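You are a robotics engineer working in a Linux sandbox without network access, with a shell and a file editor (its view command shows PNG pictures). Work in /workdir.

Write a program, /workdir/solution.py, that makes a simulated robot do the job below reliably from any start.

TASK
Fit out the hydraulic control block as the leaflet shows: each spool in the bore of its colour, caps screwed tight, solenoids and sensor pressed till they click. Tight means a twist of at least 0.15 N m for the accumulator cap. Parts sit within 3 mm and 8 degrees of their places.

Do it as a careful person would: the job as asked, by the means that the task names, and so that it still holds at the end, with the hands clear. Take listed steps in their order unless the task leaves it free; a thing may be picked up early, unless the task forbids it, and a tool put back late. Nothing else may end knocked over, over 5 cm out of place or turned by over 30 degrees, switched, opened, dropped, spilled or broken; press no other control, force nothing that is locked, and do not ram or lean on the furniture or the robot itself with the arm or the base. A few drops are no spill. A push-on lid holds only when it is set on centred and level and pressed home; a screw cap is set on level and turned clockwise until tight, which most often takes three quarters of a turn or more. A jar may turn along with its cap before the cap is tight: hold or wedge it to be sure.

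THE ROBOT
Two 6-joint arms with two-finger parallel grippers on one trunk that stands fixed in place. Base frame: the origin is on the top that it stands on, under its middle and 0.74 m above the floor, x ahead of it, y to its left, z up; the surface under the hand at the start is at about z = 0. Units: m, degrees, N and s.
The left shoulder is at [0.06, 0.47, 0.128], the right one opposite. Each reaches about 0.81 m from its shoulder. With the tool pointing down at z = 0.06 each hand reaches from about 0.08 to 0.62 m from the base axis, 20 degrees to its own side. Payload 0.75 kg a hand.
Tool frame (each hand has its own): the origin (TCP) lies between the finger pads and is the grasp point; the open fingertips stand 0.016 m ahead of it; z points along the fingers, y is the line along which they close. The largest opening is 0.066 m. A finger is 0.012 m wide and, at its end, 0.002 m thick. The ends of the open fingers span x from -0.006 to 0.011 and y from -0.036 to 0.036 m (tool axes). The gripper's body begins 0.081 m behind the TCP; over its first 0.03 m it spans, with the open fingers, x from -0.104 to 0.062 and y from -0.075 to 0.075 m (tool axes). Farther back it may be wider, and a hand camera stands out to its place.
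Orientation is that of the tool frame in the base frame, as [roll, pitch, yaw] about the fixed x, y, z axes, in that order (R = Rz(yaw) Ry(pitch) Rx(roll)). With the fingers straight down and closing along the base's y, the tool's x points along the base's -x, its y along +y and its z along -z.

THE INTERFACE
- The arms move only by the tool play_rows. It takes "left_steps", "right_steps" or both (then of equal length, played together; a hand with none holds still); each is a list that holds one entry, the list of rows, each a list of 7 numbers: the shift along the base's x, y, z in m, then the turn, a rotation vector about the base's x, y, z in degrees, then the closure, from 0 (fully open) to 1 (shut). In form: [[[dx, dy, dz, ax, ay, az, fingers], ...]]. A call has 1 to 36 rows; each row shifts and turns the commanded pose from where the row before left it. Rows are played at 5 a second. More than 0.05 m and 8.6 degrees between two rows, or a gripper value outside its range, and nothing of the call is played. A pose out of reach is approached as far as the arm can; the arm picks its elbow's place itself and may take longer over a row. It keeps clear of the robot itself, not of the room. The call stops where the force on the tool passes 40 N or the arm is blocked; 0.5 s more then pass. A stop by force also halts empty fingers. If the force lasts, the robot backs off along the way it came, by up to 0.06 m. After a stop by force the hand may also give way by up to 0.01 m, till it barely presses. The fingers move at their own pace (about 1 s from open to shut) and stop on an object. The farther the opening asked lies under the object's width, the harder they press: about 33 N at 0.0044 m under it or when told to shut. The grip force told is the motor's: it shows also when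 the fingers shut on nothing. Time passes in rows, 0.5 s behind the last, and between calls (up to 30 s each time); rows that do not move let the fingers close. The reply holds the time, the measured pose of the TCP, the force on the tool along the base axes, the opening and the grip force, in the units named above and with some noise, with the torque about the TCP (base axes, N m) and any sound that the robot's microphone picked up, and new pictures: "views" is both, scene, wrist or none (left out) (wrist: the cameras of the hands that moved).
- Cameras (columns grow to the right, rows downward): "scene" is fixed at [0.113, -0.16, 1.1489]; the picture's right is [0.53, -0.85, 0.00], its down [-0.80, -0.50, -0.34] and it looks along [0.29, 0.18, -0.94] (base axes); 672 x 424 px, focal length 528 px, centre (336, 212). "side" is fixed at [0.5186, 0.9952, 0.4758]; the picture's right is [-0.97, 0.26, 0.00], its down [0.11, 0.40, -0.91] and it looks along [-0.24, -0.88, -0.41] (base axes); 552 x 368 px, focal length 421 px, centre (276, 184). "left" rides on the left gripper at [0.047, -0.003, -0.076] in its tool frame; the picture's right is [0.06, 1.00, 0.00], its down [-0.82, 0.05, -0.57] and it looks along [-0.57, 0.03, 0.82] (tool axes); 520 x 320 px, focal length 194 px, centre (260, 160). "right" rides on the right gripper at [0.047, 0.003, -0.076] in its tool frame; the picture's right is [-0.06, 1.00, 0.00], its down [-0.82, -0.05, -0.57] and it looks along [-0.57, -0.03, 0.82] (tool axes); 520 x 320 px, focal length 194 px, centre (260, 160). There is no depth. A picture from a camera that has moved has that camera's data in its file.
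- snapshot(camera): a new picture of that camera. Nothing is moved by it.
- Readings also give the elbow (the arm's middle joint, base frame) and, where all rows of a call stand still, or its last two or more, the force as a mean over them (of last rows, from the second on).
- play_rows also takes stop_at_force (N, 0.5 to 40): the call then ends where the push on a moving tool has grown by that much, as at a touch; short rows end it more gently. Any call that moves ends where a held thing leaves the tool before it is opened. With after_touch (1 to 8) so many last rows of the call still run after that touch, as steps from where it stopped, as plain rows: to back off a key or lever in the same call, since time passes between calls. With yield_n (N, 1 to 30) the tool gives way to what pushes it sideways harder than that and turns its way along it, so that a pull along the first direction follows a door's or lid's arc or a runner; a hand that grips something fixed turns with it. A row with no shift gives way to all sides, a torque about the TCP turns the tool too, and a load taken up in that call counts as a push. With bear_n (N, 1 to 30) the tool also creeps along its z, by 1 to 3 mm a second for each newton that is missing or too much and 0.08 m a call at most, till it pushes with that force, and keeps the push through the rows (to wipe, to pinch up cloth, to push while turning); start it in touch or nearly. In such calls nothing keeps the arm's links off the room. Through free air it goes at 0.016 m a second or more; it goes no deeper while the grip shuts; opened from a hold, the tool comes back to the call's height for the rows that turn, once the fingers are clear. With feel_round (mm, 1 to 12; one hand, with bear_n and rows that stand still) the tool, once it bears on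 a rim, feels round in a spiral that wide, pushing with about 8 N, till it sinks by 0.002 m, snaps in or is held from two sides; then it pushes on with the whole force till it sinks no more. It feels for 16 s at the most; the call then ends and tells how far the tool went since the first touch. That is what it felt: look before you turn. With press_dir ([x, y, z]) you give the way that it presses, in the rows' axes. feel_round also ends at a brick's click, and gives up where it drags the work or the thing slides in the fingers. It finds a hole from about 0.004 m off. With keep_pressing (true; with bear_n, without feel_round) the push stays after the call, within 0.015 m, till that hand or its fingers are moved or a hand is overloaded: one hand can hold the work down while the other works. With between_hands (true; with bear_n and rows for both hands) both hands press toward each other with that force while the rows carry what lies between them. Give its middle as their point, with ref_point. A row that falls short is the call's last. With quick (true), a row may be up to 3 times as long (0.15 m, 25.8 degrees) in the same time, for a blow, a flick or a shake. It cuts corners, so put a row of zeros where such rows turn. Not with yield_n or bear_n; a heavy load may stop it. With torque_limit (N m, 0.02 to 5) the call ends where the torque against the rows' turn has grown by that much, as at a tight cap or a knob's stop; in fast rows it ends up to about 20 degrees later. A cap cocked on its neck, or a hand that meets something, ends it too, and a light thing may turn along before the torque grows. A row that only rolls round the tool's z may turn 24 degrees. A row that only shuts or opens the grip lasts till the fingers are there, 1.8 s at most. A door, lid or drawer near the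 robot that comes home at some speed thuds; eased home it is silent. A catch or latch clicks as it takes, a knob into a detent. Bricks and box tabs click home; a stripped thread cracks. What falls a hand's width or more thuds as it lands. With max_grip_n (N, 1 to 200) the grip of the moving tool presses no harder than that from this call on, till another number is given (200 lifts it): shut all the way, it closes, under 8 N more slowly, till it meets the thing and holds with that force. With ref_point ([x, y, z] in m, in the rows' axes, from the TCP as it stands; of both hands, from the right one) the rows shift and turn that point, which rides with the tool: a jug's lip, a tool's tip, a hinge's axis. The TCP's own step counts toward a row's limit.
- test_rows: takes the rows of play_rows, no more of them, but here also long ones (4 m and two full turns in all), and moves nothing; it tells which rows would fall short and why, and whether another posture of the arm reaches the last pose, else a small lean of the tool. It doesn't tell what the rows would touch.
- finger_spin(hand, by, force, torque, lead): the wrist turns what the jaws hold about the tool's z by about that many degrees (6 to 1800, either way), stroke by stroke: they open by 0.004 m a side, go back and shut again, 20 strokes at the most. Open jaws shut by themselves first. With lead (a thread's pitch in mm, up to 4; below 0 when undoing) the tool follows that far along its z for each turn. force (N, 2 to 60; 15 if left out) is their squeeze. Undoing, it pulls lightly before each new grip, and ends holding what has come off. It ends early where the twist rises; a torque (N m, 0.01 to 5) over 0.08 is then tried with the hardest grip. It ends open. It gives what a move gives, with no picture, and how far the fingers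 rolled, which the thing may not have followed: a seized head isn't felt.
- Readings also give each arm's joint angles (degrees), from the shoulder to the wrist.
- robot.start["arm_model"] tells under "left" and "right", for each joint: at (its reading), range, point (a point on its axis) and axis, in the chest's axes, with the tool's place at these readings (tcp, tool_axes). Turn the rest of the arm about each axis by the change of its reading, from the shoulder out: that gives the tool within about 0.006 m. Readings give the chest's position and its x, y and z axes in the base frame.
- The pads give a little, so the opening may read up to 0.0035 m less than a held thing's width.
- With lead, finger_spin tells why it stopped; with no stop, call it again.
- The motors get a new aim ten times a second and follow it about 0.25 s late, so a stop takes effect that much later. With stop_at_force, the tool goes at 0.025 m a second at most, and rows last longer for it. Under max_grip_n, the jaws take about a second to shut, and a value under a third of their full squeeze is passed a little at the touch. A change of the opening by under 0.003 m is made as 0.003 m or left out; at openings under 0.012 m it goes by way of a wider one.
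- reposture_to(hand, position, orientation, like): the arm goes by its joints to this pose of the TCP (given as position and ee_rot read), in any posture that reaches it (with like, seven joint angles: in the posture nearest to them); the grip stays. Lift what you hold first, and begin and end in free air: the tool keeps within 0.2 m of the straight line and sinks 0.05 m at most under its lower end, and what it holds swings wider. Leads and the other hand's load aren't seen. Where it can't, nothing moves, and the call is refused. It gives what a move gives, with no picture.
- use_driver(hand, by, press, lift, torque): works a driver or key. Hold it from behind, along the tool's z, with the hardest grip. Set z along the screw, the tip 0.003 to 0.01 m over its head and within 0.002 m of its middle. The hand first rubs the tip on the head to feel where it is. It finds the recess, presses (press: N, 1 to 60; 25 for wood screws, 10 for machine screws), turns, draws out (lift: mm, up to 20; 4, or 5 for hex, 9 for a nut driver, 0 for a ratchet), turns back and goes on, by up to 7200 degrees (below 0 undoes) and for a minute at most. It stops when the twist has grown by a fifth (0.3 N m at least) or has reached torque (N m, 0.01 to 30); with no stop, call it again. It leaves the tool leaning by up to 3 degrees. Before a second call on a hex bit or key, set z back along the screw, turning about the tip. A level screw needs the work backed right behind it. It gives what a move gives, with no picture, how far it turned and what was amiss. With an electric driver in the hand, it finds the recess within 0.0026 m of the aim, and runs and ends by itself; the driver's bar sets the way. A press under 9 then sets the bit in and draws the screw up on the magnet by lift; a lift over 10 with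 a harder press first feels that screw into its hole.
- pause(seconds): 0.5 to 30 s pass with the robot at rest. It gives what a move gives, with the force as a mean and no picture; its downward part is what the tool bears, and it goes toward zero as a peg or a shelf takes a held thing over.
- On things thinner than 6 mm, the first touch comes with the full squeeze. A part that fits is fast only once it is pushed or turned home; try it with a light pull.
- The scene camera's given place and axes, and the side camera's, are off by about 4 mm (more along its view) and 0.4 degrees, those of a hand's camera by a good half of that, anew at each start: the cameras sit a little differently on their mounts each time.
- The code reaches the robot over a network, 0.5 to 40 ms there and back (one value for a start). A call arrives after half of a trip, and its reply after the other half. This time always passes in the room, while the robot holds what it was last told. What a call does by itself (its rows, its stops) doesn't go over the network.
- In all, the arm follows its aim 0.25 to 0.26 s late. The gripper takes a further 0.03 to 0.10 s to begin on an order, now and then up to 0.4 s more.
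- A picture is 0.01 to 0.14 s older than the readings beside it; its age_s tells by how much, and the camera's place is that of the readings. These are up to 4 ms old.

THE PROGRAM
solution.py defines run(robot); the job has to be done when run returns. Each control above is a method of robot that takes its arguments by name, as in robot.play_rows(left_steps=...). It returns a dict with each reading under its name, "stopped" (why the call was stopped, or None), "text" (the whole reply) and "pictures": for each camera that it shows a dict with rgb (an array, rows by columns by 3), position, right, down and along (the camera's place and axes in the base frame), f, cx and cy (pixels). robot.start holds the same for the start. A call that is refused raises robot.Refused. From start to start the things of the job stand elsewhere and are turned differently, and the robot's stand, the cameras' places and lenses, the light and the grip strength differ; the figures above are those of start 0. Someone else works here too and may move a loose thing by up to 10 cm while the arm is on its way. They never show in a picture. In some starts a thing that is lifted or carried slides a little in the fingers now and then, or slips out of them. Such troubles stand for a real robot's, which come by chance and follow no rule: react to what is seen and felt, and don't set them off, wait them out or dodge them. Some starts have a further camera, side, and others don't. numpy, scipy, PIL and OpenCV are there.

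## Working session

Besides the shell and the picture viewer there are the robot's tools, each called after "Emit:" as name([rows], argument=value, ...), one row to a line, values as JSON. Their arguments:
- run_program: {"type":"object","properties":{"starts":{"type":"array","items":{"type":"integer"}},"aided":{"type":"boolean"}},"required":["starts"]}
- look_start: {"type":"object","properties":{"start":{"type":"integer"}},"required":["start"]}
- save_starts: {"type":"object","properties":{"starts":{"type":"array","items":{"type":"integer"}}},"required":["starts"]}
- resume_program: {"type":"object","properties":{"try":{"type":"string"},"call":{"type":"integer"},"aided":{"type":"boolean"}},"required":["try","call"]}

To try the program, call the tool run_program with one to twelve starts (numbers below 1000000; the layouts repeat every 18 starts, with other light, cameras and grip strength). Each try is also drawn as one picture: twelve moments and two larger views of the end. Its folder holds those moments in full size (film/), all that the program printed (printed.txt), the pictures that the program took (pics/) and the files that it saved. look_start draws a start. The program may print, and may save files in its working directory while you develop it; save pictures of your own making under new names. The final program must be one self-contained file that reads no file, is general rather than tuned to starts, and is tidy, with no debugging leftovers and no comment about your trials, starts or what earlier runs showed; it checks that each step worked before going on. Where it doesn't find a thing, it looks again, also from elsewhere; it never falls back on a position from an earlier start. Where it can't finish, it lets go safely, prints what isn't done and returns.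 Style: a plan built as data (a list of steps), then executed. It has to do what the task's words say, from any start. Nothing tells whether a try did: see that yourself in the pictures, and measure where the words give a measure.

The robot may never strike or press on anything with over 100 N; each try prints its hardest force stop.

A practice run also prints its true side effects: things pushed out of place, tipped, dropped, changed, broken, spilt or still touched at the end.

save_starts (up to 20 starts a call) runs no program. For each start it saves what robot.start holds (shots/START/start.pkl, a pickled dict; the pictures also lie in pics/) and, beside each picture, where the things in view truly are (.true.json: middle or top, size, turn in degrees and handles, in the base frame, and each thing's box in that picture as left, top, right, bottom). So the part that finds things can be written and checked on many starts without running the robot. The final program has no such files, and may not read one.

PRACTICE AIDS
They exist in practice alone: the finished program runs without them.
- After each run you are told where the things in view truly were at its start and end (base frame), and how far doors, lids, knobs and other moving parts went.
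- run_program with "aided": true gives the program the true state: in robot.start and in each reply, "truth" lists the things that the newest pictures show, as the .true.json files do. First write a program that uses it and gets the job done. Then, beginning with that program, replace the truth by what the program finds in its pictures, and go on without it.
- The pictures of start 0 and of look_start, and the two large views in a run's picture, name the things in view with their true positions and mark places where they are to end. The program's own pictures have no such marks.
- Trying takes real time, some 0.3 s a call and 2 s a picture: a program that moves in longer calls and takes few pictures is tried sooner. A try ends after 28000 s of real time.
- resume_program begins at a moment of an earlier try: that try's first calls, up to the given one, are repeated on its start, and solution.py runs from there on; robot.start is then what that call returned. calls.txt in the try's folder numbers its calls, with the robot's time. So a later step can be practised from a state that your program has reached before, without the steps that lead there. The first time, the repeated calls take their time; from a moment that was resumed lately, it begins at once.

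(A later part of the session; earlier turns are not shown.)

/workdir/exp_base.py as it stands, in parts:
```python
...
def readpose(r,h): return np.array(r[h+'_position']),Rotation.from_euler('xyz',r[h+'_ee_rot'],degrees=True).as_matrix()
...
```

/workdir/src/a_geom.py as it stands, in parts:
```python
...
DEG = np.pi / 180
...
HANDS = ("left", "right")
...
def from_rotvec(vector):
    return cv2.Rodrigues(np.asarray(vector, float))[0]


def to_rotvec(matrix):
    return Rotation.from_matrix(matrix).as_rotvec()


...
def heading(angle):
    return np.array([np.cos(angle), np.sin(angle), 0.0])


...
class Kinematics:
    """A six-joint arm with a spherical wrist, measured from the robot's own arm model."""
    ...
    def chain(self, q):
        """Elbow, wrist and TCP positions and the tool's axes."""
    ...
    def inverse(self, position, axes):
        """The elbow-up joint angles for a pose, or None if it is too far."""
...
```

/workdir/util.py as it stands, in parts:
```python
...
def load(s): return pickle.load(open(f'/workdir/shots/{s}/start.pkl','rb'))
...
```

Emit:
run_program(starts=[0,5,7,10,13,16])

```text
start 0: the program ran to its end; ended at 122 s after 97 calls; force stops 0; side effects: none; picture: runs/004_start0/film.png
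truly, at the start (base frame, m): valve spring middle [0.432, 0.517, 0.01], turned 69.0 degrees; red spool middle [0.507, 0.418, 0.017], turned -40.0 degrees; valve spring middle [0.618, 0.271, 0.01], turned -29.0 degrees; green spool middle [0.274, 0.301, 0.017], turned 58.0 degrees; valve spring middle [0.192, 0.188, 0.01], turned -171.0 degrees; blue spool middle [0.356, 0.541, 0.017], turned 148.0 degrees; valve spring middle [0.271, 0.145, 0.01], turned 42.0 degrees; gold spool middle [0.252, 0.025, 0.017], turned -82.0 degrees; accumulator spring middle [0.303, 0.184, 0.011], turned 165.0 degrees; accumulator piston middle [0.14, 0.287, 0.008], turned 96.0 degrees; accumulator spring middle [0.549, 0.456, 0.011], turned 24.0 degrees; accumulator piston middle [0.253, 0.512, 0.008], turned -50.0 degrees; oil strainer middle [0.469, -0.399, 0.018], turned 177.0 degrees; shift solenoid middle [0.186, 0.069, 0.014], turned 36.0 degrees; shift solenoid middle [0.148, -0.062, 0.014], turned 132.0 degrees; shift solenoid middle [0.48, -0.139, 0.014], turned -106.0 degrees
truly, at the end (base frame, m): valve spring middle [0.432, 0.517, 0.01], turned 69.0 degrees; red spool middle [0.507, 0.418, 0.017], turned -40.0 degrees; valve spring middle [0.618, 0.271, 0.01], turned -29.0 degrees; green spool middle [0.274, 0.301, 0.017], turned 58.0 degrees; valve spring middle [0.192, 0.188, 0.01], turned -171.0 degrees; blue spool middle [0.356, 0.541, 0.017], turned 148.0 degrees; valve spring middle [0.271, 0.145, 0.01], turned 42.0 degrees; gold spool middle [0.252, 0.025, 0.017], turned -82.0 degrees; accumulator spring middle [0.303, 0.184, 0.011], turned 165.0 degrees; accumulator piston middle [0.14, 0.287, 0.008], turned 96.0 degrees; accumulator spring middle [0.549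, 0.456, 0.011], turned 24.0 degrees; accumulator piston middle [0.253, 0.512, 0.008], turned -50.0 degrees; oil strainer middle [0.469, -0.399, 0.018], turned 177.0 degrees; shift solenoid middle [0.186, 0.069, 0.014], turned 36.0 degrees; shift solenoid middle [0.148, -0.062, 0.014], turned 132.0 degrees; shift solenoid middle [0.48, -0.139, 0.014], turned -106.0 degrees
[ 0.38        0.052      -0.03490659]
time_s: 4.7
left_position: [0.3615, 0.4187, 0.192]
left_ee_rot: [179.8, -1.6, 179.9]
left_ft_force: [5.3, -1.1, 2.2]
left_ft_torque: [0.06, 0.06, 0.02]
left_finger_gap: 0.0659
left_grasp_force: 0.1
left_joint angles: [9.6, -8.5, 0.0, 106.6, 0.1, 83.6, 9.5]
left_elbow: [0.0739, 0.468, 0.434]
right_position: [0.3247, -0.1403, 0.2468]
right_ee_rot: [-179.6, -0.6, -179.9]
right_ft_force: [-1.4, -0.7, -0.4]
right_ft_torque: [0.03, -0.08, -0.04]
right_finger_gap: 0.0659
right_grasp_force: 0.1
right_joint angles: [51.1, 13.5, 0.0, 68.7, 0.2, 98.5, 51.0]
right_elbow: [0.14, -0.3701, 0.406]
chest position: [-0.0001, -0.0003, 0.1281]
chest axes: [[1.0, 0.0, 0.0], [0.0, 1.0, 0.0], [0.0, 0.0, 1.0]]
time_s: 6.3
left_position: [0.3615, 0.4194, 0.1922]
left_ee_rot: [179.8, -1.6, -180.0]
left_ft_force: [5.6, -1.5, 0.4]
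left_ft_torque: [0.02, -0.07, 0.06]
left_finger_gap: 0.0659
left_grasp_force: 0.0
left_joint angles: [9.5, -8.6, 0.0, 106.6, 0.1, 83.6, 9.4]
left_elbow: [0.0739, 0.468, 0.434]
right_position: [0.3615, -0.4178, 0.1913]
right_ee_rot: [-179.8, -1.7, -179.9]
right_ft_force: [7.2, 0.9, 1.3]
right_ft_torque: [0.03, 0.15, -0.02]
right_finger_gap: 0.0659
right_grasp_force: 0.0
right_joint angles: [9.8, -8.4, 0.0, 106.6, 0.1, 83.6, 9.6]
right_elbow: [0.0752, -0.467, 0.434]
chest position: [-0.0001, -0.0003, 0.1281]
chest axes: [[1.0, -0.0001, 0.0], [0.0001, 1.0, 0.0], [0.0, 0.0, 1.0]]

start 5: the program ran to its end; ended at 130 s after 97 calls; force stops 0; side effects: none; picture: runs/004_start5/film.png
truly, at the start (base frame, m): valve spring middle [0.454, 0.299, 0.01], turned -19.0 degrees; red spool middle [0.113, 0.36, 0.017], turned 19.0 degrees; green spool middle [0.392, 0.354, 0.017], turned -82.0 degrees; valve spring middle [0.079, 0.174, 0.01], turned 32.0 degrees; blue spool middle [0.113, 0.205, 0.017], turned 10.0 degrees; gold spool middle [0.176, 0.124, 0.017], turned -128.0 degrees; accumulator spring middle [0.432, 0.379, 0.011], turned -122.0 degrees; accumulator piston middle [0.174, 0.019, 0.008], turned -96.0 degrees; accumulator spring middle [0.134, 0.275, 0.011], turned -159.0 degrees; accumulator piston middle [0.443, 0.147, 0.008], turned -50.0 degrees; oil strainer middle [0.444, -0.231, 0.018], turned -37.0 degrees; shift solenoid middle [0.162, -0.217, 0.018], turned -150.0 degrees; shift solenoid middle [0.266, -0.37, 0.018], turned -100.0 degrees; shift solenoid middle [0.157, -0.168, 0.014], turned -136.0 degrees; shift solenoid middle [0.321, -0.1, 0.014], turned -119.0 degrees; accumulator cap middle [0.504, -0.28, 0.01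], turned -169.0 degrees
truly, at the end (base frame, m): valve spring middle [0.454, 0.299, 0.01], turned -19.0 degrees; red spool middle [0.113, 0.36, 0.017], turned 19.0 degrees; green spool middle [0.392, 0.354, 0.017], turned -82.0 degrees; valve spring middle [0.079, 0.174, 0.01], turned 32.0 degrees; blue spool middle [0.113, 0.205, 0.017], turned 10.0 degrees; valve spring middle [0.152, 0.072, 0.01], turned 140.0 degrees; gold spool middle [0.176, 0.124, 0.017], turned -128.0 degrees; accumulator spring middle [0.432, 0.379, 0.011], turned -122.0 degrees; accumulator piston middle [0.174, 0.019, 0.008], turned -96.0 degrees; accumulator spring middle [0.134, 0.275, 0.011], turned -159.0 degrees; accumulator piston middle [0.443, 0.147, 0.008], turned -50.0 degrees; oil strainer middle [0.444, -0.231, 0.018], turned -37.0 degrees; shift solenoid middle [0.162, -0.217, 0.018], turned -150.0 degrees; shift solenoid middle [0.266, -0.37, 0.018], turned -100.0 degrees; shift solenoid middle [0.157, -0.168, 0.014], turned -136.0 degrees; shift solenoid middle [0.321, -0.1, 0.014], turned -119.0 degrees
[ 0.274       0.054      -0.03490659]
time_s: 5.4
left_position: [0.3607, 0.4186, 0.1924]
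left_ee_rot: [179.8, -1.6, 180.0]
left_ft_force: [6.2, -1.1, 3.1]
left_ft_torque: [-0.01, 0.15, 0.01]
left_finger_gap: 0.0659
left_grasp_force: 0.0
left_joint angles: [9.6, -8.7, 0.0, 106.6, 0.1, 83.7, 9.6]
left_elbow: [0.0731, 0.468, 0.434]
right_position: [0.349, -0.0633, 0.2452]
right_ee_rot: [-179.3, -0.5, -179.9]
right_ft_force: [-1.0, -0.4, 0.0]
right_ft_torque: [-0.04, -0.06, -0.01]
right_finger_gap: 0.0659
right_grasp_force: 0.1
right_joint angles: [54.6, 35.1, 0.0, 34.2, 0.0, 111.5, 54.5]
right_elbow: [0.188, -0.2899, 0.3388]
chest position: [-0.0001, -0.0, 0.1279]
chest axes: [[1.0, 0.0, 0.0], [0.0, 1.0, 0.0], [0.0, 0.0, 1.0]]
time_s: 7.6
left_position: [0.3606, 0.419, 0.192]
left_ee_rot: [179.7, -1.6, 180.0]
left_ft_force: [4.9, -0.1, 0.6]
left_ft_torque: [-0.05, 0.11, 0.0]
left_finger_gap: 0.0659
left_grasp_force: 0.0
left_joint angles: [9.6, -8.7, 0.0, 106.7, -0.1, 83.6, 9.6]
left_elbow: [0.0731, 0.468, 0.434]
right_position: [0.3621, -0.4182, 0.1917]
right_ee_rot: [-179.7, -1.7, 180.0]
right_ft_force: [7.7, 1.0, 2.6]
right_ft_torque: [-0.02, 0.16, -0.02]
right_finger_gap: 0.0659
right_grasp_force: 0.0
right_joint angles: [9.7, -8.3, 0.0, 106.4, 0.0, 83.7, 9.7]
right_elbow: [0.075, -0.4668, 0.433]
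chest position: [-0.0001, -0.0, 0.1279]
chest axes: [[1.0, 0.0, 0.0], [0.0, 1.0, 0.0], [0.0, 0.0, 1.0]]

start 7: the program ran to its end; ended at 123 s after 97 calls; force stops 0; side effects: none; picture: runs/004_start7/film.png
truly, at the start (base frame, m): valve spring middle [0.36, 0.499, 0.01], turned 127.0 degrees; red spool middle [0.375, 0.275, 0.017], turned -155.0 degrees; valve spring middle [0.268, 0.608, 0.01], turned -85.0 degrees; green spool middle [0.315, 0.458, 0.017], turned 116.0 degrees; valve spring middle [0.1, 0.307, 0.01], turned -167.0 degrees; blue spool middle [0.328, 0.239, 0.017], turned 69.0 degrees; valve spring middle [0.129, 0.233, 0.01], turned 30.0 degrees; gold spool middle [0.34, 0.277, 0.017], turned 165.0 degrees; accumulator spring middle [0.055, 0.14, 0.011], turned -120.0 degrees; accumulator piston middle [0.056, 0.223, 0.008], turned -13.0 degrees; accumulator spring middle [0.366, 0.385, 0.011], turned 108.0 degrees; accumulator piston middle [0.277, 0.283, 0.012], turned 100.0 degrees; oil strainer middle [0.08, 0.012, 0.018], turned 123.0 degrees; shift solenoid middle [0.393, -0.237, 0.014], turned 7.0 degrees; shift solenoid middle [0.438, -0.053, 0.014], turned -155.0 degrees; shift solenoid middle [0.23, -0.306, 0.014], turned -20.0 degrees
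truly, at the end (base frame, m): valve spring middle [0.36, 0.499, 0.01], turned 127.0 degrees; red spool middle [0.375, 0.275, 0.017], turned -155.0 degrees; valve spring middle [0.268, 0.608, 0.01], turned -85.0 degrees; green spool middle [0.315, 0.458, 0.017], turned 116.0 degrees; valve spring middle [0.1, 0.307, 0.01], turned -167.0 degrees; blue spool middle [0.328, 0.239, 0.017], turned 69.0 degrees; valve spring middle [0.129, 0.233, 0.01], turned 30.0 degrees; gold spool middle [0.34, 0.277, 0.017], turned 165.0 degrees; accumulator spring middle [0.055, 0.14, 0.011], turned -120.0 degrees; accumulator piston middle [0.056, 0.223, 0.008], turned -13.0 degrees; accumulator spring middle [0.366, 0.385, 0.011], turned 108.0 degrees; accumulator piston middle [0.277, 0.283, 0.012], turned 100.0 degrees; oil strainer middle [0.08, 0.012, 0.018], turned 123.0 degrees; shift solenoid middle [0.393, -0.237, 0.014], turned 7.0 degrees; shift solenoid middle [0.438, -0.053, 0.014], turned -155.0 degrees; shift solenoid middle [0.23, -0.306, 0.014], turned -20.0 degrees
[ 0.234       0.142      -0.03490659]
time_s: 5.2
left_position: [0.3592, 0.4189, 0.2015]
left_ee_rot: [180.0, 0.2, 180.0]
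left_ft_force: [1.7, -0.2, 2.8]
left_ft_torque: [-0.01, 0.14, 0.04]
left_finger_gap: 0.0659
left_grasp_force: 0.1
left_joint angles: [9.7, -10.3, 0.0, 106.6, 0.0, 83.6, 9.7]
left_elbow: [0.0648, 0.4687, 0.434]
right_position: [0.3958, -0.47, 0.2045]
right_ee_rot: [-179.9, -0.5, -179.8]
right_ft_force: [0.9, -0.3, 0.6]
right_ft_torque: [0.03, 0.13, -0.01]
right_finger_gap: 0.0659
right_grasp_force: 0.1
right_joint angles: [0.1, -3.9, 0.0, 99.1, -0.2, 85.4, -0.2]
right_elbow: [0.0991, -0.4699, 0.4309]
chest position: [0.0001, -0.0001, 0.1279]
chest axes: [[1.0, 0.0, 0.0], [0.0, 1.0, 0.0], [0.0, 0.0, 1.0]]
time_s: 6.1
left_position: [0.3593, 0.4196, 0.2]
left_ee_rot: [-180.0, 0.0, 180.0]
left_ft_force: [0.2, -0.7, 1.4]
left_ft_torque: [0.01, 0.02, 0.03]
left_finger_gap: 0.0659
left_grasp_force: 0.0
left_joint angles: [9.6, -10.2, 0.0, 106.8, 0.0, 83.5, 9.6]
left_elbow: [0.0648, 0.4687, 0.434]
right_position: [0.3623, -0.4217, 0.1914]
right_ee_rot: [-179.7, -1.9, -179.9]
right_ft_force: [6.4, 1.0, 2.2]
right_ft_torque: [-0.08, 0.14, 0.02]
right_finger_gap: 0.0659
right_grasp_force: 0.1
right_joint angles: [9.1, -8.2, 0.0, 106.4, 0.0, 83.8, 8.9]
right_elbow: [0.0761, -0.467, 0.4329]
chest position: [0.0001, -0.0001, 0.1279]
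chest axes: [[1.0, 0.0, 0.0], [0.0, 1.0, 0.0], [0.0, 0.0, 1.0]]

start 10: the program ran to its end; ended at 122 s after 97 calls; force stops 0; side effects: none; picture: runs/004_start10/film.png
truly, at the start (base frame, m): valve spring middle [0.377, 0.425, 0.01], turned 43.0 degrees; red spool middle [0.429, 0.608, 0.017], turned 105.0 degrees; valve spring middle [0.121, 0.587, 0.01], turned 86.0 degrees; green spool middle [0.242, 0.561, 0.017], turned -54.0 degrees; valve spring middle [0.326, 0.465, 0.016], turned 99.0 degrees; blue spool middle [0.177, 0.583, 0.017], turned -57.0 degrees; gold spool middle [0.26, 0.307, 0.017], turned -121.0 degrees; accumulator spring middle [0.415, 0.298, 0.011], turned 19.0 degrees; accumulator piston middle [0.406, 0.377, 0.008], turned -5.0 degrees; accumulator spring middle [0.387, 0.182, 0.011], turned -7.0 degrees; accumulator piston middle [0.173, 0.241, 0.008], turned -19.0 degrees; oil strainer middle [0.422, 0.032, 0.018], turned 99.0 degrees; shift solenoid middle [0.359, -0.286, 0.014], turned -96.0 degrees; shift solenoid middle [0.079, 0.082, 0.014], turned 119.0 degrees; shift solenoid middle [0.5, -0.073, 0.014], turned -70.0 degrees; shift solenoid middle [0.213, -0.3, 0.014], turned -18.0 degrees
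truly, at the end (base frame, m): valve spring middle [0.377, 0.425, 0.01], turned 43.0 degrees; red spool middle [0.429, 0.608, 0.017], turned 105.0 degrees; valve spring middle [0.121, 0.587, 0.01], turned 86.0 degrees; green spool middle [0.242, 0.561, 0.017], turned -54.0 degrees; valve spring middle [0.326, 0.465, 0.016], turned 99.0 degrees; blue spool middle [0.177, 0.583, 0.017], turned -57.0 degrees; gold spool middle [0.26, 0.307, 0.017], turned -121.0 degrees; accumulator spring middle [0.415, 0.298, 0.011], turned 19.0 degrees; accumulator piston middle [0.406, 0.377, 0.008], turned -5.0 degrees; accumulator spring middle [0.387, 0.182, 0.011], turned -7.0 degrees; accumulator piston middle [0.173, 0.241, 0.008], turned -19.0 degrees; oil strainer middle [0.422, 0.032, 0.018], turned 99.0 degrees; shift solenoid middle [0.359, -0.286, 0.014], turned -96.0 degrees; shift solenoid middle [0.079, 0.082, 0.014], turned 119.0 degrees; shift solenoid middle [0.5, -0.073, 0.014], turned -70.0 degrees; shift solenoid middle [0.213, -0.3, 0.014], turned -18.0 degrees
[0.278 0.15  0.   ]
time_s: 3.8
left_position: [0.3616, 0.4181, 0.1921]
left_ee_rot: [179.6, -1.8, -179.9]
left_ft_force: [7.4, -1.5, 1.9]
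left_ft_torque: [0.0, 0.17, 0.02]
left_finger_gap: 0.066
left_grasp_force: 0.2
left_joint angles: [9.8, -8.3, 0.0, 106.3, -0.1, 83.9, 9.9]
left_elbow: [0.0749, 0.4672, 0.4329]
right_position: [0.3961, -0.4702, 0.2047]
right_ee_rot: [179.9, -0.6, 179.8]
right_ft_force: [0.2, 0.2, 0.3]
right_ft_torque: [0.03, 0.04, 0.01]
right_finger_gap: 0.066
right_grasp_force: 0.0
right_joint angles: [-0.1, -3.8, 0.0, 99.0, 0.1, 85.4, 0.1]
right_elbow: [0.099, -0.47, 0.4309]
chest position: [-0.0001, 0.0001, 0.1279]
chest axes: [[1.0, 0.0, 0.0], [0.0, 1.0, 0.0], [0.0, 0.0, 1.0]]
time_s: 4.7
left_position: [0.3618, 0.4186, 0.1917]
left_ee_rot: [179.6, -1.8, -179.9]
left_ft_force: [8.0, -0.9, 2.3]
left_ft_torque: [-0.02, 0.2, 0.01]
left_finger_gap: 0.066
left_grasp_force: 0.0
left_joint angles: [9.7, -8.4, 0.0, 106.5, -0.1, 83.7, 9.8]
left_elbow: [0.0749, 0.467, 0.4339]
right_position: [0.3623, -0.4206, 0.1918]
right_ee_rot: [-179.7, -1.9, 179.8]
right_ft_force: [6.2, 0.7, 1.3]
right_ft_torque: [-0.04, 0.17, -0.02]
right_finger_gap: 0.066
right_grasp_force: 0.1
right_joint angles: [9.3, -8.2, 0.0, 106.3, 0.0, 83.9, 9.4]
right_elbow: [0.076, -0.467, 0.4329]
chest position: [-0.0001, 0.0001, 0.1279]
chest axes: [[1.0, 0.0, 0.0], [0.0, 1.0, 0.0], [0.0, 0.0, 1.0]]

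start 13: the program ran to its end; ended at 130 s after 97 calls; force stops 0; side effects: none; picture: runs/004_start13/film.png
truly, at the start (base frame, m): valve spring middle [0.126, 0.193, 0.01], turned 110.0 degrees; red spool middle [0.189, 0.187, 0.017], turned -136.0 degrees; valve spring middle [0.513, 0.357, 0.01], turned -154.0 degrees; green spool middle [0.218, 0.27, 0.017], turned 7.0 degrees; valve spring middle [0.278, 0.21, 0.01], turned -92.0 degrees; blue spool middle [0.184, 0.42, 0.017], turned -20.0 degrees; valve spring middle [0.267, 0.254, 0.01], turned 25.0 degrees; gold spool middle [0.223, 0.439, 0.017], turned -117.0 degrees; accumulator spring middle [0.502, 0.292, 0.011], turned -160.0 degrees; accumulator piston middle [0.492, 0.226, 0.008], turned 163.0 degrees; accumulator spring middle [0.268, 0.149, 0.011], turned 177.0 degrees; accumulator piston middle [0.303, 0.56, 0.008], turned -14.0 degrees; oil strainer middle [0.53, -0.33, 0.018], turned -164.0 degrees; shift solenoid middle [0.507, 0.168, 0.014], turned 0.0 degrees; shift solenoid middle [0.567, -0.145, 0.014], turned -5.0 degrees; shift solenoid middle [0.216, 0.023, 0.014], turned 175.0 degrees
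truly, at the end (base frame, m): valve spring middle [0.126, 0.193, 0.01], turned 110.0 degrees; red spool middle [0.189, 0.187, 0.017], turned -136.0 degrees; valve spring middle [0.513, 0.357, 0.01], turned -154.0 degrees; green spool middle [0.218, 0.27, 0.017], turned 7.0 degrees; valve spring middle [0.278, 0.21, 0.01], turned -92.0 degrees; blue spool middle [0.184, 0.42, 0.017], turned -20.0 degrees; valve spring middle [0.267, 0.254, 0.01], turned 25.0 degrees; gold spool middle [0.223, 0.439, 0.017], turned -117.0 degrees; accumulator spring middle [0.502, 0.292, 0.011], turned -160.0 degrees; accumulator piston middle [0.492, 0.226, 0.008], turned 163.0 degrees; accumulator spring middle [0.268, 0.149, 0.011], turned 177.0 degrees; accumulator piston middle [0.303, 0.56, 0.008], turned -14.0 degrees; oil strainer middle [0.53, -0.33, 0.018], turned -164.0 degrees; shift solenoid middle [0.507, 0.168, 0.014], turned 0.0 degrees; shift solenoid middle [0.567, -0.145, 0.014], turned -5.0 degrees; shift solenoid middle [0.216, 0.023, 0.014], turned 175.0 degrees
[ 0.38        0.1        -0.03490659]
time_s: 5.4
left_position: [0.3615, 0.4185, 0.191]
left_ee_rot: [179.6, -1.9, 180.0]
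left_ft_force: [6.4, -0.4, 1.4]
left_ft_torque: [0.07, 0.13, 0.03]
left_finger_gap: 0.0659
left_grasp_force: 0.1
left_joint angles: [9.7, -8.3, 0.0, 106.5, -0.1, 83.8, 9.7]
left_elbow: [0.0759, 0.467, 0.433]
right_position: [0.3433, -0.0868, 0.2441]
right_ee_rot: [-179.2, -0.5, -179.9]
right_ft_force: [2.0, 1.4, 0.9]
right_ft_torque: [-0.06, 0.13, 0.0]
right_finger_gap: 0.0659
right_grasp_force: 0.0
right_joint angles: [53.5, 27.1, 0.0, 48.2, 0.0, 105.6, 53.4]
right_elbow: [0.1731, -0.317, 0.368]
chest position: [-0.0, 0.0, 0.1278]
chest axes: [[1.0, 0.0001, 0.0], [-0.0001, 1.0, 0.0], [0.0, 0.0, 1.0]]
time_s: 7.3
left_position: [0.3611, 0.4194, 0.1908]
left_ee_rot: [179.7, -1.9, -180.0]
left_ft_force: [6.2, -1.9, 2.0]
left_ft_torque: [0.07, 0.15, 0.04]
left_finger_gap: 0.0659
left_grasp_force: 0.1
left_joint angles: [9.5, -8.3, 0.0, 106.6, 0.0, 83.8, 9.5]
left_elbow: [0.075, 0.467, 0.434]
right_position: [0.3616, -0.4186, 0.1929]
right_ee_rot: [-179.7, -1.4, -179.9]
right_ft_force: [5.7, 1.9, 2.1]
right_ft_torque: [-0.07, 0.15, 0.05]
right_finger_gap: 0.0659
right_grasp_force: 0.0
right_joint angles: [9.7, -8.6, 0.0, 106.5, -0.1, 83.6, 9.6]
right_elbow: [0.074, -0.4681, 0.4338]
chest position: [-0.0, 0.0, 0.1278]
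chest axes: [[1.0, -0.0001, 0.0], [0.0001, 1.0, 0.0], [0.0, 0.0, 1.0]]

start 16: the program ran to its end; ended at 125 s after 97 calls; force stops 0; side effects: none; picture: runs/004_start16/film.png
truly, at the start (base frame, m): valve spring middle [0.511, 0.148, 0.01], turned 74.0 degrees; red spool middle [0.538, -0.034, 0.017], turned 64.0 degrees; valve spring middle [0.174, 0.088, 0.01], turned -146.0 degrees; green spool middle [0.205, 0.051, 0.017], turned 9.0 degrees; valve spring middle [0.108, 0.02, 0.01], turned -70.0 degrees; blue spool middle [0.499, -0.167, 0.017], turned -144.0 degrees; valve spring middle [0.485, -0.095, 0.01], turned 100.0 degrees; gold spool middle [0.502, -0.007, 0.017], turned 104.0 degrees; accumulator spring middle [0.339, 0.395, 0.011], turned 23.0 degrees; accumulator piston middle [0.204, -0.025, 0.008], turned -2.0 degrees; accumulator spring middle [0.185, -0.086, 0.011], turned -34.0 degrees; accumulator piston middle [0.533, 0.05, 0.008], turned -11.0 degrees; oil strainer middle [0.259, -0.226, 0.018], turned 26.0 degrees; shift solenoid middle [0.479, -0.473, 0.017], turned 21.0 degrees; shift solenoid middle [0.441, -0.539, 0.014], turned -58.0 degrees; shift solenoid middle [0.187, -0.339, 0.014], turned -50.0 degrees
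truly, at the end (base frame, m): valve spring middle [0.511, 0.148, 0.01], turned 74.0 degrees; red spool middle [0.538, -0.034, 0.017], turned 64.0 degrees; valve spring middle [0.174, 0.088, 0.01], turned -146.0 degrees; green spool middle [0.205, 0.051, 0.017], turned 9.0 degrees; valve spring middle [0.108, 0.02, 0.01], turned -70.0 degrees; blue spool middle [0.499, -0.167, 0.017], turned -144.0 degrees; valve spring middle [0.485, -0.095, 0.01], turned 100.0 degrees; gold spool middle [0.502, -0.007, 0.017], turned 104.0 degrees; accumulator spring middle [0.339, 0.395, 0.011], turned 23.0 degrees; accumulator piston middle [0.204, -0.025, 0.008], turned -2.0 degrees; accumulator spring middle [0.185, -0.086, 0.011], turned -34.0 degrees; accumulator piston middle [0.533, 0.05, 0.008], turned -11.0 degrees; oil strainer middle [0.259, -0.226, 0.018], turned 26.0 degrees; shift solenoid middle [0.479, -0.473, 0.017], turned 21.0 degrees; shift solenoid middle [0.441, -0.539, 0.014], turned -58.0 degrees; shift solenoid middle [0.187, -0.339, 0.014], turned -50.0 degrees
[ 0.376 -0.094  0.   ]
time_s: 5.5
left_position: [0.3618, 0.4187, 0.1924]
left_ee_rot: [179.7, -1.8, -180.0]
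left_ft_force: [6.9, -1.5, 0.5]
left_ft_torque: [0.07, 0.09, 0.06]
left_finger_gap: 0.066
left_grasp_force: 0.2
left_joint angles: [9.7, -8.3, 0.0, 106.3, 0.0, 83.9, 9.7]
left_elbow: [0.0751, 0.4671, 0.434]
right_position: [0.3185, -0.1563, 0.2898]
right_ee_rot: [-179.6, -0.3, -179.9]
right_ft_force: [0.8, 1.3, 1.6]
right_ft_torque: [-0.11, 0.14, 0.03]
right_finger_gap: 0.066
right_grasp_force: 0.0
right_joint angles: [50.5, 11.7, 0.0, 62.8, 0.1, 106.0, 50.3]
right_elbow: [0.1359, -0.3781, 0.4099]
chest position: [-0.0001, -0.0, 0.128]
chest axes: [[1.0, 0.0001, 0.0], [-0.0001, 1.0, 0.0], [0.0, 0.0, 1.0]]
time_s: 7.0
left_position: [0.3614, 0.4195, 0.1921]
left_ee_rot: [179.7, -1.8, -179.9]
left_ft_force: [6.3, -1.3, 1.8]
left_ft_torque: [0.06, 0.14, 0.0]
left_finger_gap: 0.066
left_grasp_force: 0.1
left_joint angles: [9.5, -8.4, 0.0, 106.5, 0.0, 83.9, 9.5]
left_elbow: [0.075, 0.468, 0.4342]
right_position: [0.3615, -0.4185, 0.1921]
right_ee_rot: [-179.6, -1.8, -180.0]
right_ft_force: [7.0, 1.4, 2.3]
right_ft_torque: [-0.07, 0.21, -0.04]
right_finger_gap: 0.066
right_grasp_force: 0.1
right_joint angles: [9.7, -8.3, 0.0, 106.3, 0.0, 83.9, 9.7]
right_elbow: [0.075, -0.4669, 0.4329]
chest position: [-0.0001, -0.0, 0.128]
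chest axes: [[1.0, 0.0, 0.0], [0.0, 1.0, 0.0], [0.0, 0.0, 1.0]]
```

```bash
cd /workdir; ls runs; head -24 runs/*_start5/printed.txt | cut -c1-200
```

```text
002_start0
003_start0
004_start0
004_start10
004_start13
004_start16
004_start5
004_start7
[ 0.274       0.054      -0.03490659]
time_s: 5.4
left_position: [0.3607, 0.4186, 0.1924]
left_ee_rot: [179.8, -1.6, 180.0]
left_ft_force: [6.2, -1.1, 3.1]
left_ft_torque: [-0.01, 0.15, 0.01]
left_finger_gap: 0.0659
left_grasp_force: 0.0
left_joint angles: [9.6, -8.7, 0.0, 106.6, 0.1, 83.7, 9.6]
left_elbow: [0.0731, 0.468, 0.434]
right_position: [0.349, -0.0633, 0.2452]
right_ee_rot: [-179.3, -0.5, -179.9]
right_ft_force: [-1.0, -0.4, 0.0]
right_ft_torque: [-0.04, -0.06, -0.01]
right_finger_gap: 0.0659
right_grasp_force: 0.1
right_joint angles: [54.6, 35.1, 0.0, 34.2, 0.0, 111.5, 54.5]
right_elbow: [0.188, -0.2899, 0.3388]
chest position: [-0.0001, -0.0, 0.1279]
chest axes: [[1.0, 0.0, 0.0], [0.0, 1.0, 0.0], [0.0, 0.0, 1.0]]
time_s: 7.6
left_position: [0.3606, 0.419, 0.192]
left_ee_rot: [179.7, -1.6, 180.0]
left_ft_force: [4.9, -0.1, 0.6]
```

```bash
cd /workdir
cat > t_fr.py <<'E'
exec(open('src/a_geom.py').read()+open('exp_base.py').read())
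np.set_printoptions(precision=2,suppress=True,linewidth=220)
for s,h in((0,'left'),(5,'right'),(7,'left'),(13,'right')):
    L=pickle.load(open(f'runs/004_start{s}/log.pkl','rb'));k=Kinematics(L[0][1]['arm_model'][h],L[0][1]['chest position'])
    J=[r for t,r in L if t=='j']
    Q=np.array([k.inverse(*readpose(r,h)) for r in J])/DEG;C=np.array([k.inverse(*r['cmd'][h]) for r in J])/DEG
    print(s,h,round(k.crank,4))
    if s in(0,5):
      for j in range(6): print(j,' '.join('%d'%round(100*v) for v in (Q-C)[:,j]))
    else: print((Q-C)[[0,28,56,-5,-4,-3,-2,-1]].T)
E
python3 t_fr.py
```

```text
0 left 0.1959
0 1 19 13 16 22 22 22 29 38 36 19 22 16 14 13 4 13 21 13 16 14 -7 4 18 14 25 8 9 19 3 -12 -22 -16 -11 -10 -2 -8 -19 -29 -1 -4 3 7 -2 -13 -17 -10 -3 -10 -19 -26 -26 -7 -21 -27 -27 -28 14 -23 50 -11 22
1 12 23 31 43 51 67 75 80 95 101 111 119 127 136 140 152 158 171 166 168 171 171 176 167 176 183 144 154 165 149 142 130 117 106 100 88 71 66 56 42 36 28 17 5 6 5 15 13 16 12 13 8 16 4 8 5 -1 171 -17 160 -13 181
2 -1 17 31 40 49 45 51 56 56 59 63 71 74 69 71 69 62 46 51 58 56 46 51 61 47 48 53 57 64 56 38 28 26 15 13 7 6 -7 0 -1 -13 -13 -14 0 -17 -7 -1 -19 -18 -26 -22 11 0 -4 -5 -2 -6 31 -19 60 -36 46
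3 -30 -15 1 10 -2 6 14 7 17 3 15 20 21 29 24 22 18 13 13 9 5 14 11 8 13 9 23 33 32 29 9 -1 -11 3 -3 -12 -8 -17 -4 -16 -4 -12 -8 -14 -9 -4 -8 -16 -7 -16 -10 -10 -10 -10 -2 -17 -4 16 -17 -3 -35 18
4 -33 -13 -15 -7 0 19 25 18 34 39 24 17 -2 14 21 33 46 50 32 36 45 25 26 37 43 47 9 25 29 1 -2 -10 -26 -7 -9 -11 -5 -7 -18 8 3 -9 -9 -21 -8 -20 16 15 18 10 1 -7 5 -11 -7 -16 -19 69 -9 45 8 54
5 -9 8 2 4 13 3 13 12 21 32 14 8 2 11 2 -5 5 15 8 3 3 -18 -5 10 7 20 2 3 25 9 -15 -25 -10 -8 -7 0 -8 -19 -31 -3 -8 8 11 2 -11 -17 -10 -3 -3 -12 -20 -22 -4 -19 -26 -27 -39 21 -33 69 -10 29
5 right 0.1959
0 -20 10 20 28 8 0 10 21 9 11 0 11 19 30 39 46 44 33 16 24 28 11 14 24 27 16 8 -9 -2 -13 -22 -34 -37 -19 -19 -21 -22 -19 -13 -17 -25 -19 3 -3 -14 1 -2 -11 -17 -6 -16 -22 -15 -8 -14 -7 -11 70 -19 29 11 -3
1 -22 9 20 32 35 50 65 69 82 93 97 110 122 125 133 148 154 168 169 165 172 167 173 186 175 189 168 173 185 169 159 146 135 124 110 99 89 79 63 56 49 36 33 14 8 -4 -8 -5 -12 -24 -32 -32 -27 -21 -8 -13 -4 180 -24 177 -17 166
2 0 25 36 46 68 69 68 79 71 67 67 65 45 61 70 56 64 63 76 77 76 74 70 64 68 66 70 64 57 45 32 22 13 5 1 -10 -14 -8 1 2 3 -4 -1 8 2 -7 -1 -7 -12 -8 5 1 3 7 -9 -8 -18 46 -39 61 -3 123
3 -39 -29 -19 -9 4 13 -1 7 17 5 10 -3 13 0 -6 2 -4 3 6 8 15 5 12 10 12 20 20 36 23 12 12 12 2 -15 -25 11 3 -13 -22 14 2 -7 -23 9 1 -13 4 0 -8 -24 4 -12 -24 -4 -15 -27 1 5 -37 40 -47 32
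4 -28 -14 -6 2 -14 1 1 5 -9 7 24 27 44 38 24 42 32 38 26 9 13 3 11 26 14 22 9 18 27 15 7 -3 -13 -1 -13 12 6 1 -12 -13 13 3 -5 -23 -31 -9 -5 -2 -10 -11 -13 -18 -23 -19 -5 1 4 78 12 50 -50 20
5 -39 -10 0 8 -2 -10 3 14 -8 -4 -24 -11 -3 10 21 28 28 18 2 21 26 21 24 36 41 30 33 5 15 5 -6 -19 -32 -14 -14 -22 -22 -19 -13 -13 -20 -14 -1 -2 -13 -8 -14 -23 -29 -28 -21 -28 -20 -16 -12 -5 -13 98 -17 43 23 12
7 left 0.196
[[-0.33  0.14 -0.2   0.43 -0.15  0.5   0.02  0.49]
 [-0.14  1.56  0.19  1.66 -0.11  1.53  0.1   1.81]
 [-0.28  0.83 -0.16  0.9  -0.11  1.13  0.19  0.97]
 [-0.22  0.03 -0.11  0.02 -0.27  0.3  -0.16  0.2 ]
 [-0.21  0.33 -0.29  0.48 -0.42  0.23 -0.44  0.13]
 [-0.42  0.03 -0.12  0.31  0.05  0.36  0.1   0.35]]
13 right 0.1959
[[-0.52  0.1  -0.13  0.42 -0.07  0.13 -0.02  0.3 ]
 [-0.03  1.47  0.02  1.44 -0.14  1.75  0.06  1.92]
 [-0.01  0.56 -0.08  1.   -0.21  0.55 -0.24  0.54]
 [-0.19 -0.14 -0.22  0.17 -0.26  0.38 -0.36  0.2 ]
 [-0.51  0.21 -0.17  0.27 -0.29  0.58 -0.43  0.44]
 [-0.33  0.22 -0.24  0.39  0.13 -0.02  0.18  0.37]]
```

```bash
cd /workdir; cat > t_fr.py <<'E'
exec(open('src/a_geom.py').read()+open('exp_base.py').read())
np.set_printoptions(precision=2,suppress=True,linewidth=220)
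L=pickle.load(open(f'runs/003_start0/log.pkl','rb'));h='left'
for t,r in L:
    if t in('j5','pause'): print(t,r['time_s'],r['left_position'],r['left_ee_rot'],r['left_joint angles'],r['left_ft_force'])
L=pickle.load(open(f'runs/004_start0/log.pkl','rb'))
for t,r in L:
    if t in('fing',): print(t,r['time_s'],r['left_position'],r['left_ee_rot'],r['left_joint angles'],r['left_finger_gap'],r['left_grasp_force'])
E
python3 t_fr.py
```

```text
j5 87.0 [0.33, 0.201, 0.1981] [179.6, -0.3, -178.1] [44.9, 4.7, 0.0, 90.0, 0.0, 85.8, 46.7] [0.5, 0.6, -0.6]
j5 87.9 [0.33, 0.201, 0.1982] [179.6, -0.2, -178.1] [44.9, 4.7, 0.0, 90.0, 0.0, 85.8, 46.7] [0.8, 0.0, -0.5]
j5 88.8 [0.3295, 0.2005, 0.1982] [179.8, -0.4, -178.7] [44.9, 4.7, 0.0, 90.0, 0.1, 85.8, 46.2] [0.9, -1.1, 0.1]
j5 89.7 [0.3295, 0.2006, 0.1982] [179.8, -0.4, -178.6] [44.9, 4.7, 0.0, 90.0, 0.1, 85.8, 46.2] [0.9, -2.0, 1.2]
j5 90.7 [0.3297, 0.2007, 0.1982] [179.8, -0.3, -178.9] [44.9, 4.6, 0.0, 90.0, 0.1, 85.8, 46.0] [2.3, -2.3, 1.4]
j5 91.6 [0.3298, 0.2007, 0.1982] [179.7, -0.3, -179.2] [44.9, 4.6, 0.0, 90.0, 0.0, 85.7, 45.7] [2.1, -3.2, 0.8]
j5 92.5 [0.3296, 0.2002, 0.1982] [179.9, -0.4, -179.7] [44.9, 4.6, 0.0, 90.0, 0.2, 85.7, 45.2] [1.9, -2.5, -0.1]
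j5 93.5 [0.3298, 0.2003, 0.1982] [179.9, -0.3, 180.0] [44.9, 4.6, 0.0, 90.1, 0.2, 85.7, 44.8] [3.1, -1.3, 1.5]
j5 94.4 [0.3298, 0.2004, 0.1982] [179.9, -0.3, 180.0] [44.9, 4.6, 0.0, 90.1, 0.2, 85.7, 44.8] [0.9, -0.9, 1.1]
j5 95.3 [0.3298, 0.2004, 0.1982] [179.9, -0.3, 180.0] [44.9, 4.6, 0.0, 90.1, 0.2, 85.7, 44.8] [1.4, -2.6, 1.3]
j5 96.2 [0.3298, 0.2004, 0.1982] [179.9, -0.3, 180.0] [44.9, 4.6, 0.0, 90.1, 0.1, 85.7, 44.8] [1.4, -2.8, 0.6]
j5 97.2 [0.33, 0.2005, 0.1982] [179.8, -0.2, -179.6] [44.9, 4.6, 0.0, 90.1, 0.1, 85.6, 45.2] [2.8, -2.2, 1.3]
j5 98.1 [0.3299, 0.2005, 0.1982] [179.8, -0.2, -179.6] [44.9, 4.6, 0.0, 90.1, 0.1, 85.6, 45.2] [2.5, -2.0, 1.1]
j5 99.0 [0.33, 0.2004, 0.1981] [179.8, -0.2, -179.2] [44.9, 4.6, 0.0, 90.1, 0.0, 85.6, 45.7] [2.9, -2.4, 1.1]
j5 100.0 [0.3288, 0.2014, 0.1981] [179.6, -0.4, -178.9] [44.9, 4.5, 0.0, 90.1, 0.1, 85.9, 46.0] [-3.0, 3.0, -3.5]
j5 100.9 [0.329, 0.2014, 0.1982] [179.6, -0.4, -178.4] [44.9, 4.5, 0.0, 90.1, 0.0, 85.9, 46.4] [0.7, -1.3, -0.6]
j5 101.8 [0.3291, 0.2015, 0.1983] [179.6, -0.3, -178.0] [45.0, 4.5, 0.0, 90.1, 0.0, 85.9, 46.9] [0.9, 0.6, -0.1]
j5 102.8 [0.3287, 0.201, 0.1984] [179.8, -0.4, -179.9] [45.0, 4.5, 0.0, 90.1, 0.2, 85.9, 44.9] [-0.5, 1.2, -1.5]
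pause 105.3 [0.329, 0.2009, 0.199] [179.8, -0.4, -179.9] [44.9, 4.5, 0.0, 90.0, 0.2, 85.9, 44.9] [-0.3, 0.1, -0.2]
pause 107.8 [0.3292, 0.2008, 0.1992] [179.9, -0.4, -180.0] [44.9, 4.5, 0.0, 90.0, 0.2, 85.9, 44.9] [-0.5, 0.5, -0.6]
pause 110.3 [0.3294, 0.2008, 0.1994] [179.9, -0.3, -180.0] [44.9, 4.5, 0.0, 90.0, 0.2, 85.9, 44.8] [-1.4, 0.5, -0.6]
fing 55.4 [0.399, 0.2544, 0.199] [179.9, 28.2, 145.9] [32.0, -8.7, 0.0, 110.0, 1.1, 50.7, -2.5] 0.0659 0.0
fing 57.4 [0.3985, 0.2532, 0.1988] [-180.0, 28.1, 145.6] [32.0, -8.7, 0.0, 110.0, 1.5, 50.6, -3.1] 0.05 0.0
fing 59.3 [0.3982, 0.2528, 0.1985] [-180.0, 28.1, 145.5] [32.2, -8.7, 0.0, 110.0, 1.4, 50.6, -2.9] 0.0331 0.1
fing 61.3 [0.3979, 0.2525, 0.1982] [-179.9, 28.1, 145.5] [32.1, -8.6, 0.0, 110.0, 1.6, 50.6, -3.1] 0.0169 0.0
fing 63.4 [0.3981, 0.253, 0.1978] [179.9, 28.0, 145.4] [32.1, -8.6, 0.0, 110.1, 1.4, 50.6, -3.1] 0.0 25.5
fing 66.0 [0.3982, 0.2537, 0.1971] [179.8, 27.8, 145.3] [32.2, -8.5, 0.0, 110.0, 1.2, 50.7, -3.1] 0.0659 0.2
```

```bash
cd /workdir; cat > t_fr.py <<'E'
exec(open('src/a_geom.py').read()+open('exp_base.py').read())
np.set_printoptions(precision=2,suppress=True,linewidth=220)
D=[]
for s in (0,5,7,10,13,16):
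  L=pickle.load(open(f'runs/004_start{s}/log.pkl','rb'))
  for h in HANDS:
    k=Kinematics(L[0][1]['arm_model'][h],L[0][1]['chest position'])
    for (t0,r0),(t,r) in zip(L[1:],L[2:]):
        if t in('cal','') and r['cmd'][h][0] is not r0['cmd'][h][0] and np.linalg.norm(r['cmd'][h][0]-r0['cmd'][h][0])>0.01:
            p0,R0=r0['cmd'][h];p,R=r['cmd'][h];qc=k.inverse(p,R);w=to_rotvec(R@R0.T)
            qb=k.inverse(p+0.15*(p0-p),from_rotvec(-0.15*w)@R)
            if qb is None: continue
            q=k.inverse(*readpose(r,h));e,wr,tc,ax=k.chain(q);rad=heading(q[0]*k.signs[0])
            D.append((s,h,(q-qc)/DEG*k.signs,(qc-qb)/DEG*k.signs,(e-k.shoulder)@rad,(wr-e)@rad,(tc-wr)@rad,q*k.signs))
E=np.array([d[2] for d in D]);V=np.array([d[3] for d in D]);G=np.array([d[4:7] for d in D]);Q=np.array([d[7] for d in D])
print(len(D),(abs(E).max(1)>4).sum())
for j in range(6):
    ok=(abs(V[:,j])>1)&(abs(E).max(1)<4);sg=np.sign(V[:,j])
    for nm,X in(('const,sign',np.c_[sg*0+1,sg]),('+G',np.c_[sg*0+1,sg,G]),('+G+sG',np.c_[sg*0+1,sg,G,G*sg[:,None]])):
        c=np.linalg.lstsq(X[ok],E[ok,j],rcond=None)[0];print(j,ok.sum(),nm,c,'res %.2f'%(E[ok,j]-X[ok]@c).std())
for s in (0,5,7,10,13,16):
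  for h in HANDS:
    m=np.array([d[0]==s and d[1]==h for d in D])
    print(s,h,np.array([[np.mean(E[m&(V[:,j]*sg>1),j]) for sg in(1,-1)] for j in (0,1,2,4)]).ravel())
E
python3 -W ignore t_fr.py
```

```text
168 57
0 88 const,sign [-0.04 -0.2 ] res 0.19
0 88 +G [ 0.43 -0.2   0.78 -2.07  0.91] res 0.17
0 88 +G+sG [ 0.23  0.03  0.78 -1.43  1.07  0.53 -1.07  0.45] res 0.16
1 89 const,sign [ 1.22 -1.17] res 0.38
1 89 +G [-0.24 -1.21  2.12  4.14 -0.3 ] res 0.32
1 89 +G+sG [-0.23 -1.14  3.19  3.32  1.45 -2.06  0.82 -0.08] res 0.28
2 101 const,sign [ 0.53 -0.59] res 0.54
2 101 +G [ 0.61 -0.57  0.71 -0.46 -0.68] res 0.54
2 101 +G+sG [ 0.38  1.16  0.73  0.25 -0.66  0.08 -5.91 -0.26] res 0.54
3 83 const,sign [-0.01 -0.27] res 0.22
3 83 +G [-1.04 -0.27 -0.19  3.47  0.95] res 0.21
3 83 +G+sG [-0.45 -2.04 -0.03  1.39  0.71 -0.8   6.2   1.43] res 0.21
4 98 const,sign [-0.09 -0.33] res 0.36
4 98 +G [ 1.23 -0.26  0.09 -4.87  1.74] res 0.36
4 98 +G+sG [ 1.37 -0.99  0.16 -5.4   2.01 -0.34  2.58  0.65] res 0.36
5 92 const,sign [-0.03 -0.2 ] res 0.29
5 92 +G [ 0.96 -0.21  0.93 -3.9   0.61] res 0.27
5 92 +G+sG [ 0.38  2.08  1.03 -2.17  1.35  0.3  -8.2   1.28] res 0.25
0 left [-0.38  0.17 -0.14  2.1   0.02  1.35 -0.53  0.27]
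0 right [-0.19  0.22  0.28  2.72 -0.03  1.05 -0.36  0.27]
5 left [ 4.94  3.06 -1.24 -0.53  1.72  0.85 -4.19 -7.23]
5 right [-2.26 -2.69 -1.83  2.59  3.29  4.44 -5.18 -3.07]
7 left [ 6.75  3.19 -3.99 -2.63  3.9   6.43 -8.49 -3.48]
7 right [ -6.29  -6.74  -7.97  -3.56  14.3   18.16 -19.49 -19.29]
10 left [ 2.46  1.09 -1.06  1.42 -0.25  2.2  -3.09 -2.57]
10 right [ -7.51 -10.32 -11.43  -9.54  20.77  18.32  -6.51  -2.13]
13 left [-0.25  0.09 -0.15  2.12 -0.2   0.94 -0.39  0.43]
13 right [-0.09  0.08  0.24  2.56  0.31  1.5  -0.49 -0.08]
16 left [-0.41  0.32  0.39  2.74 -0.36  0.63 -0.08  0.46]
16 right [-0.19  0.04  0.09  1.99  0.06  1.44 -0.61  0.21]
```

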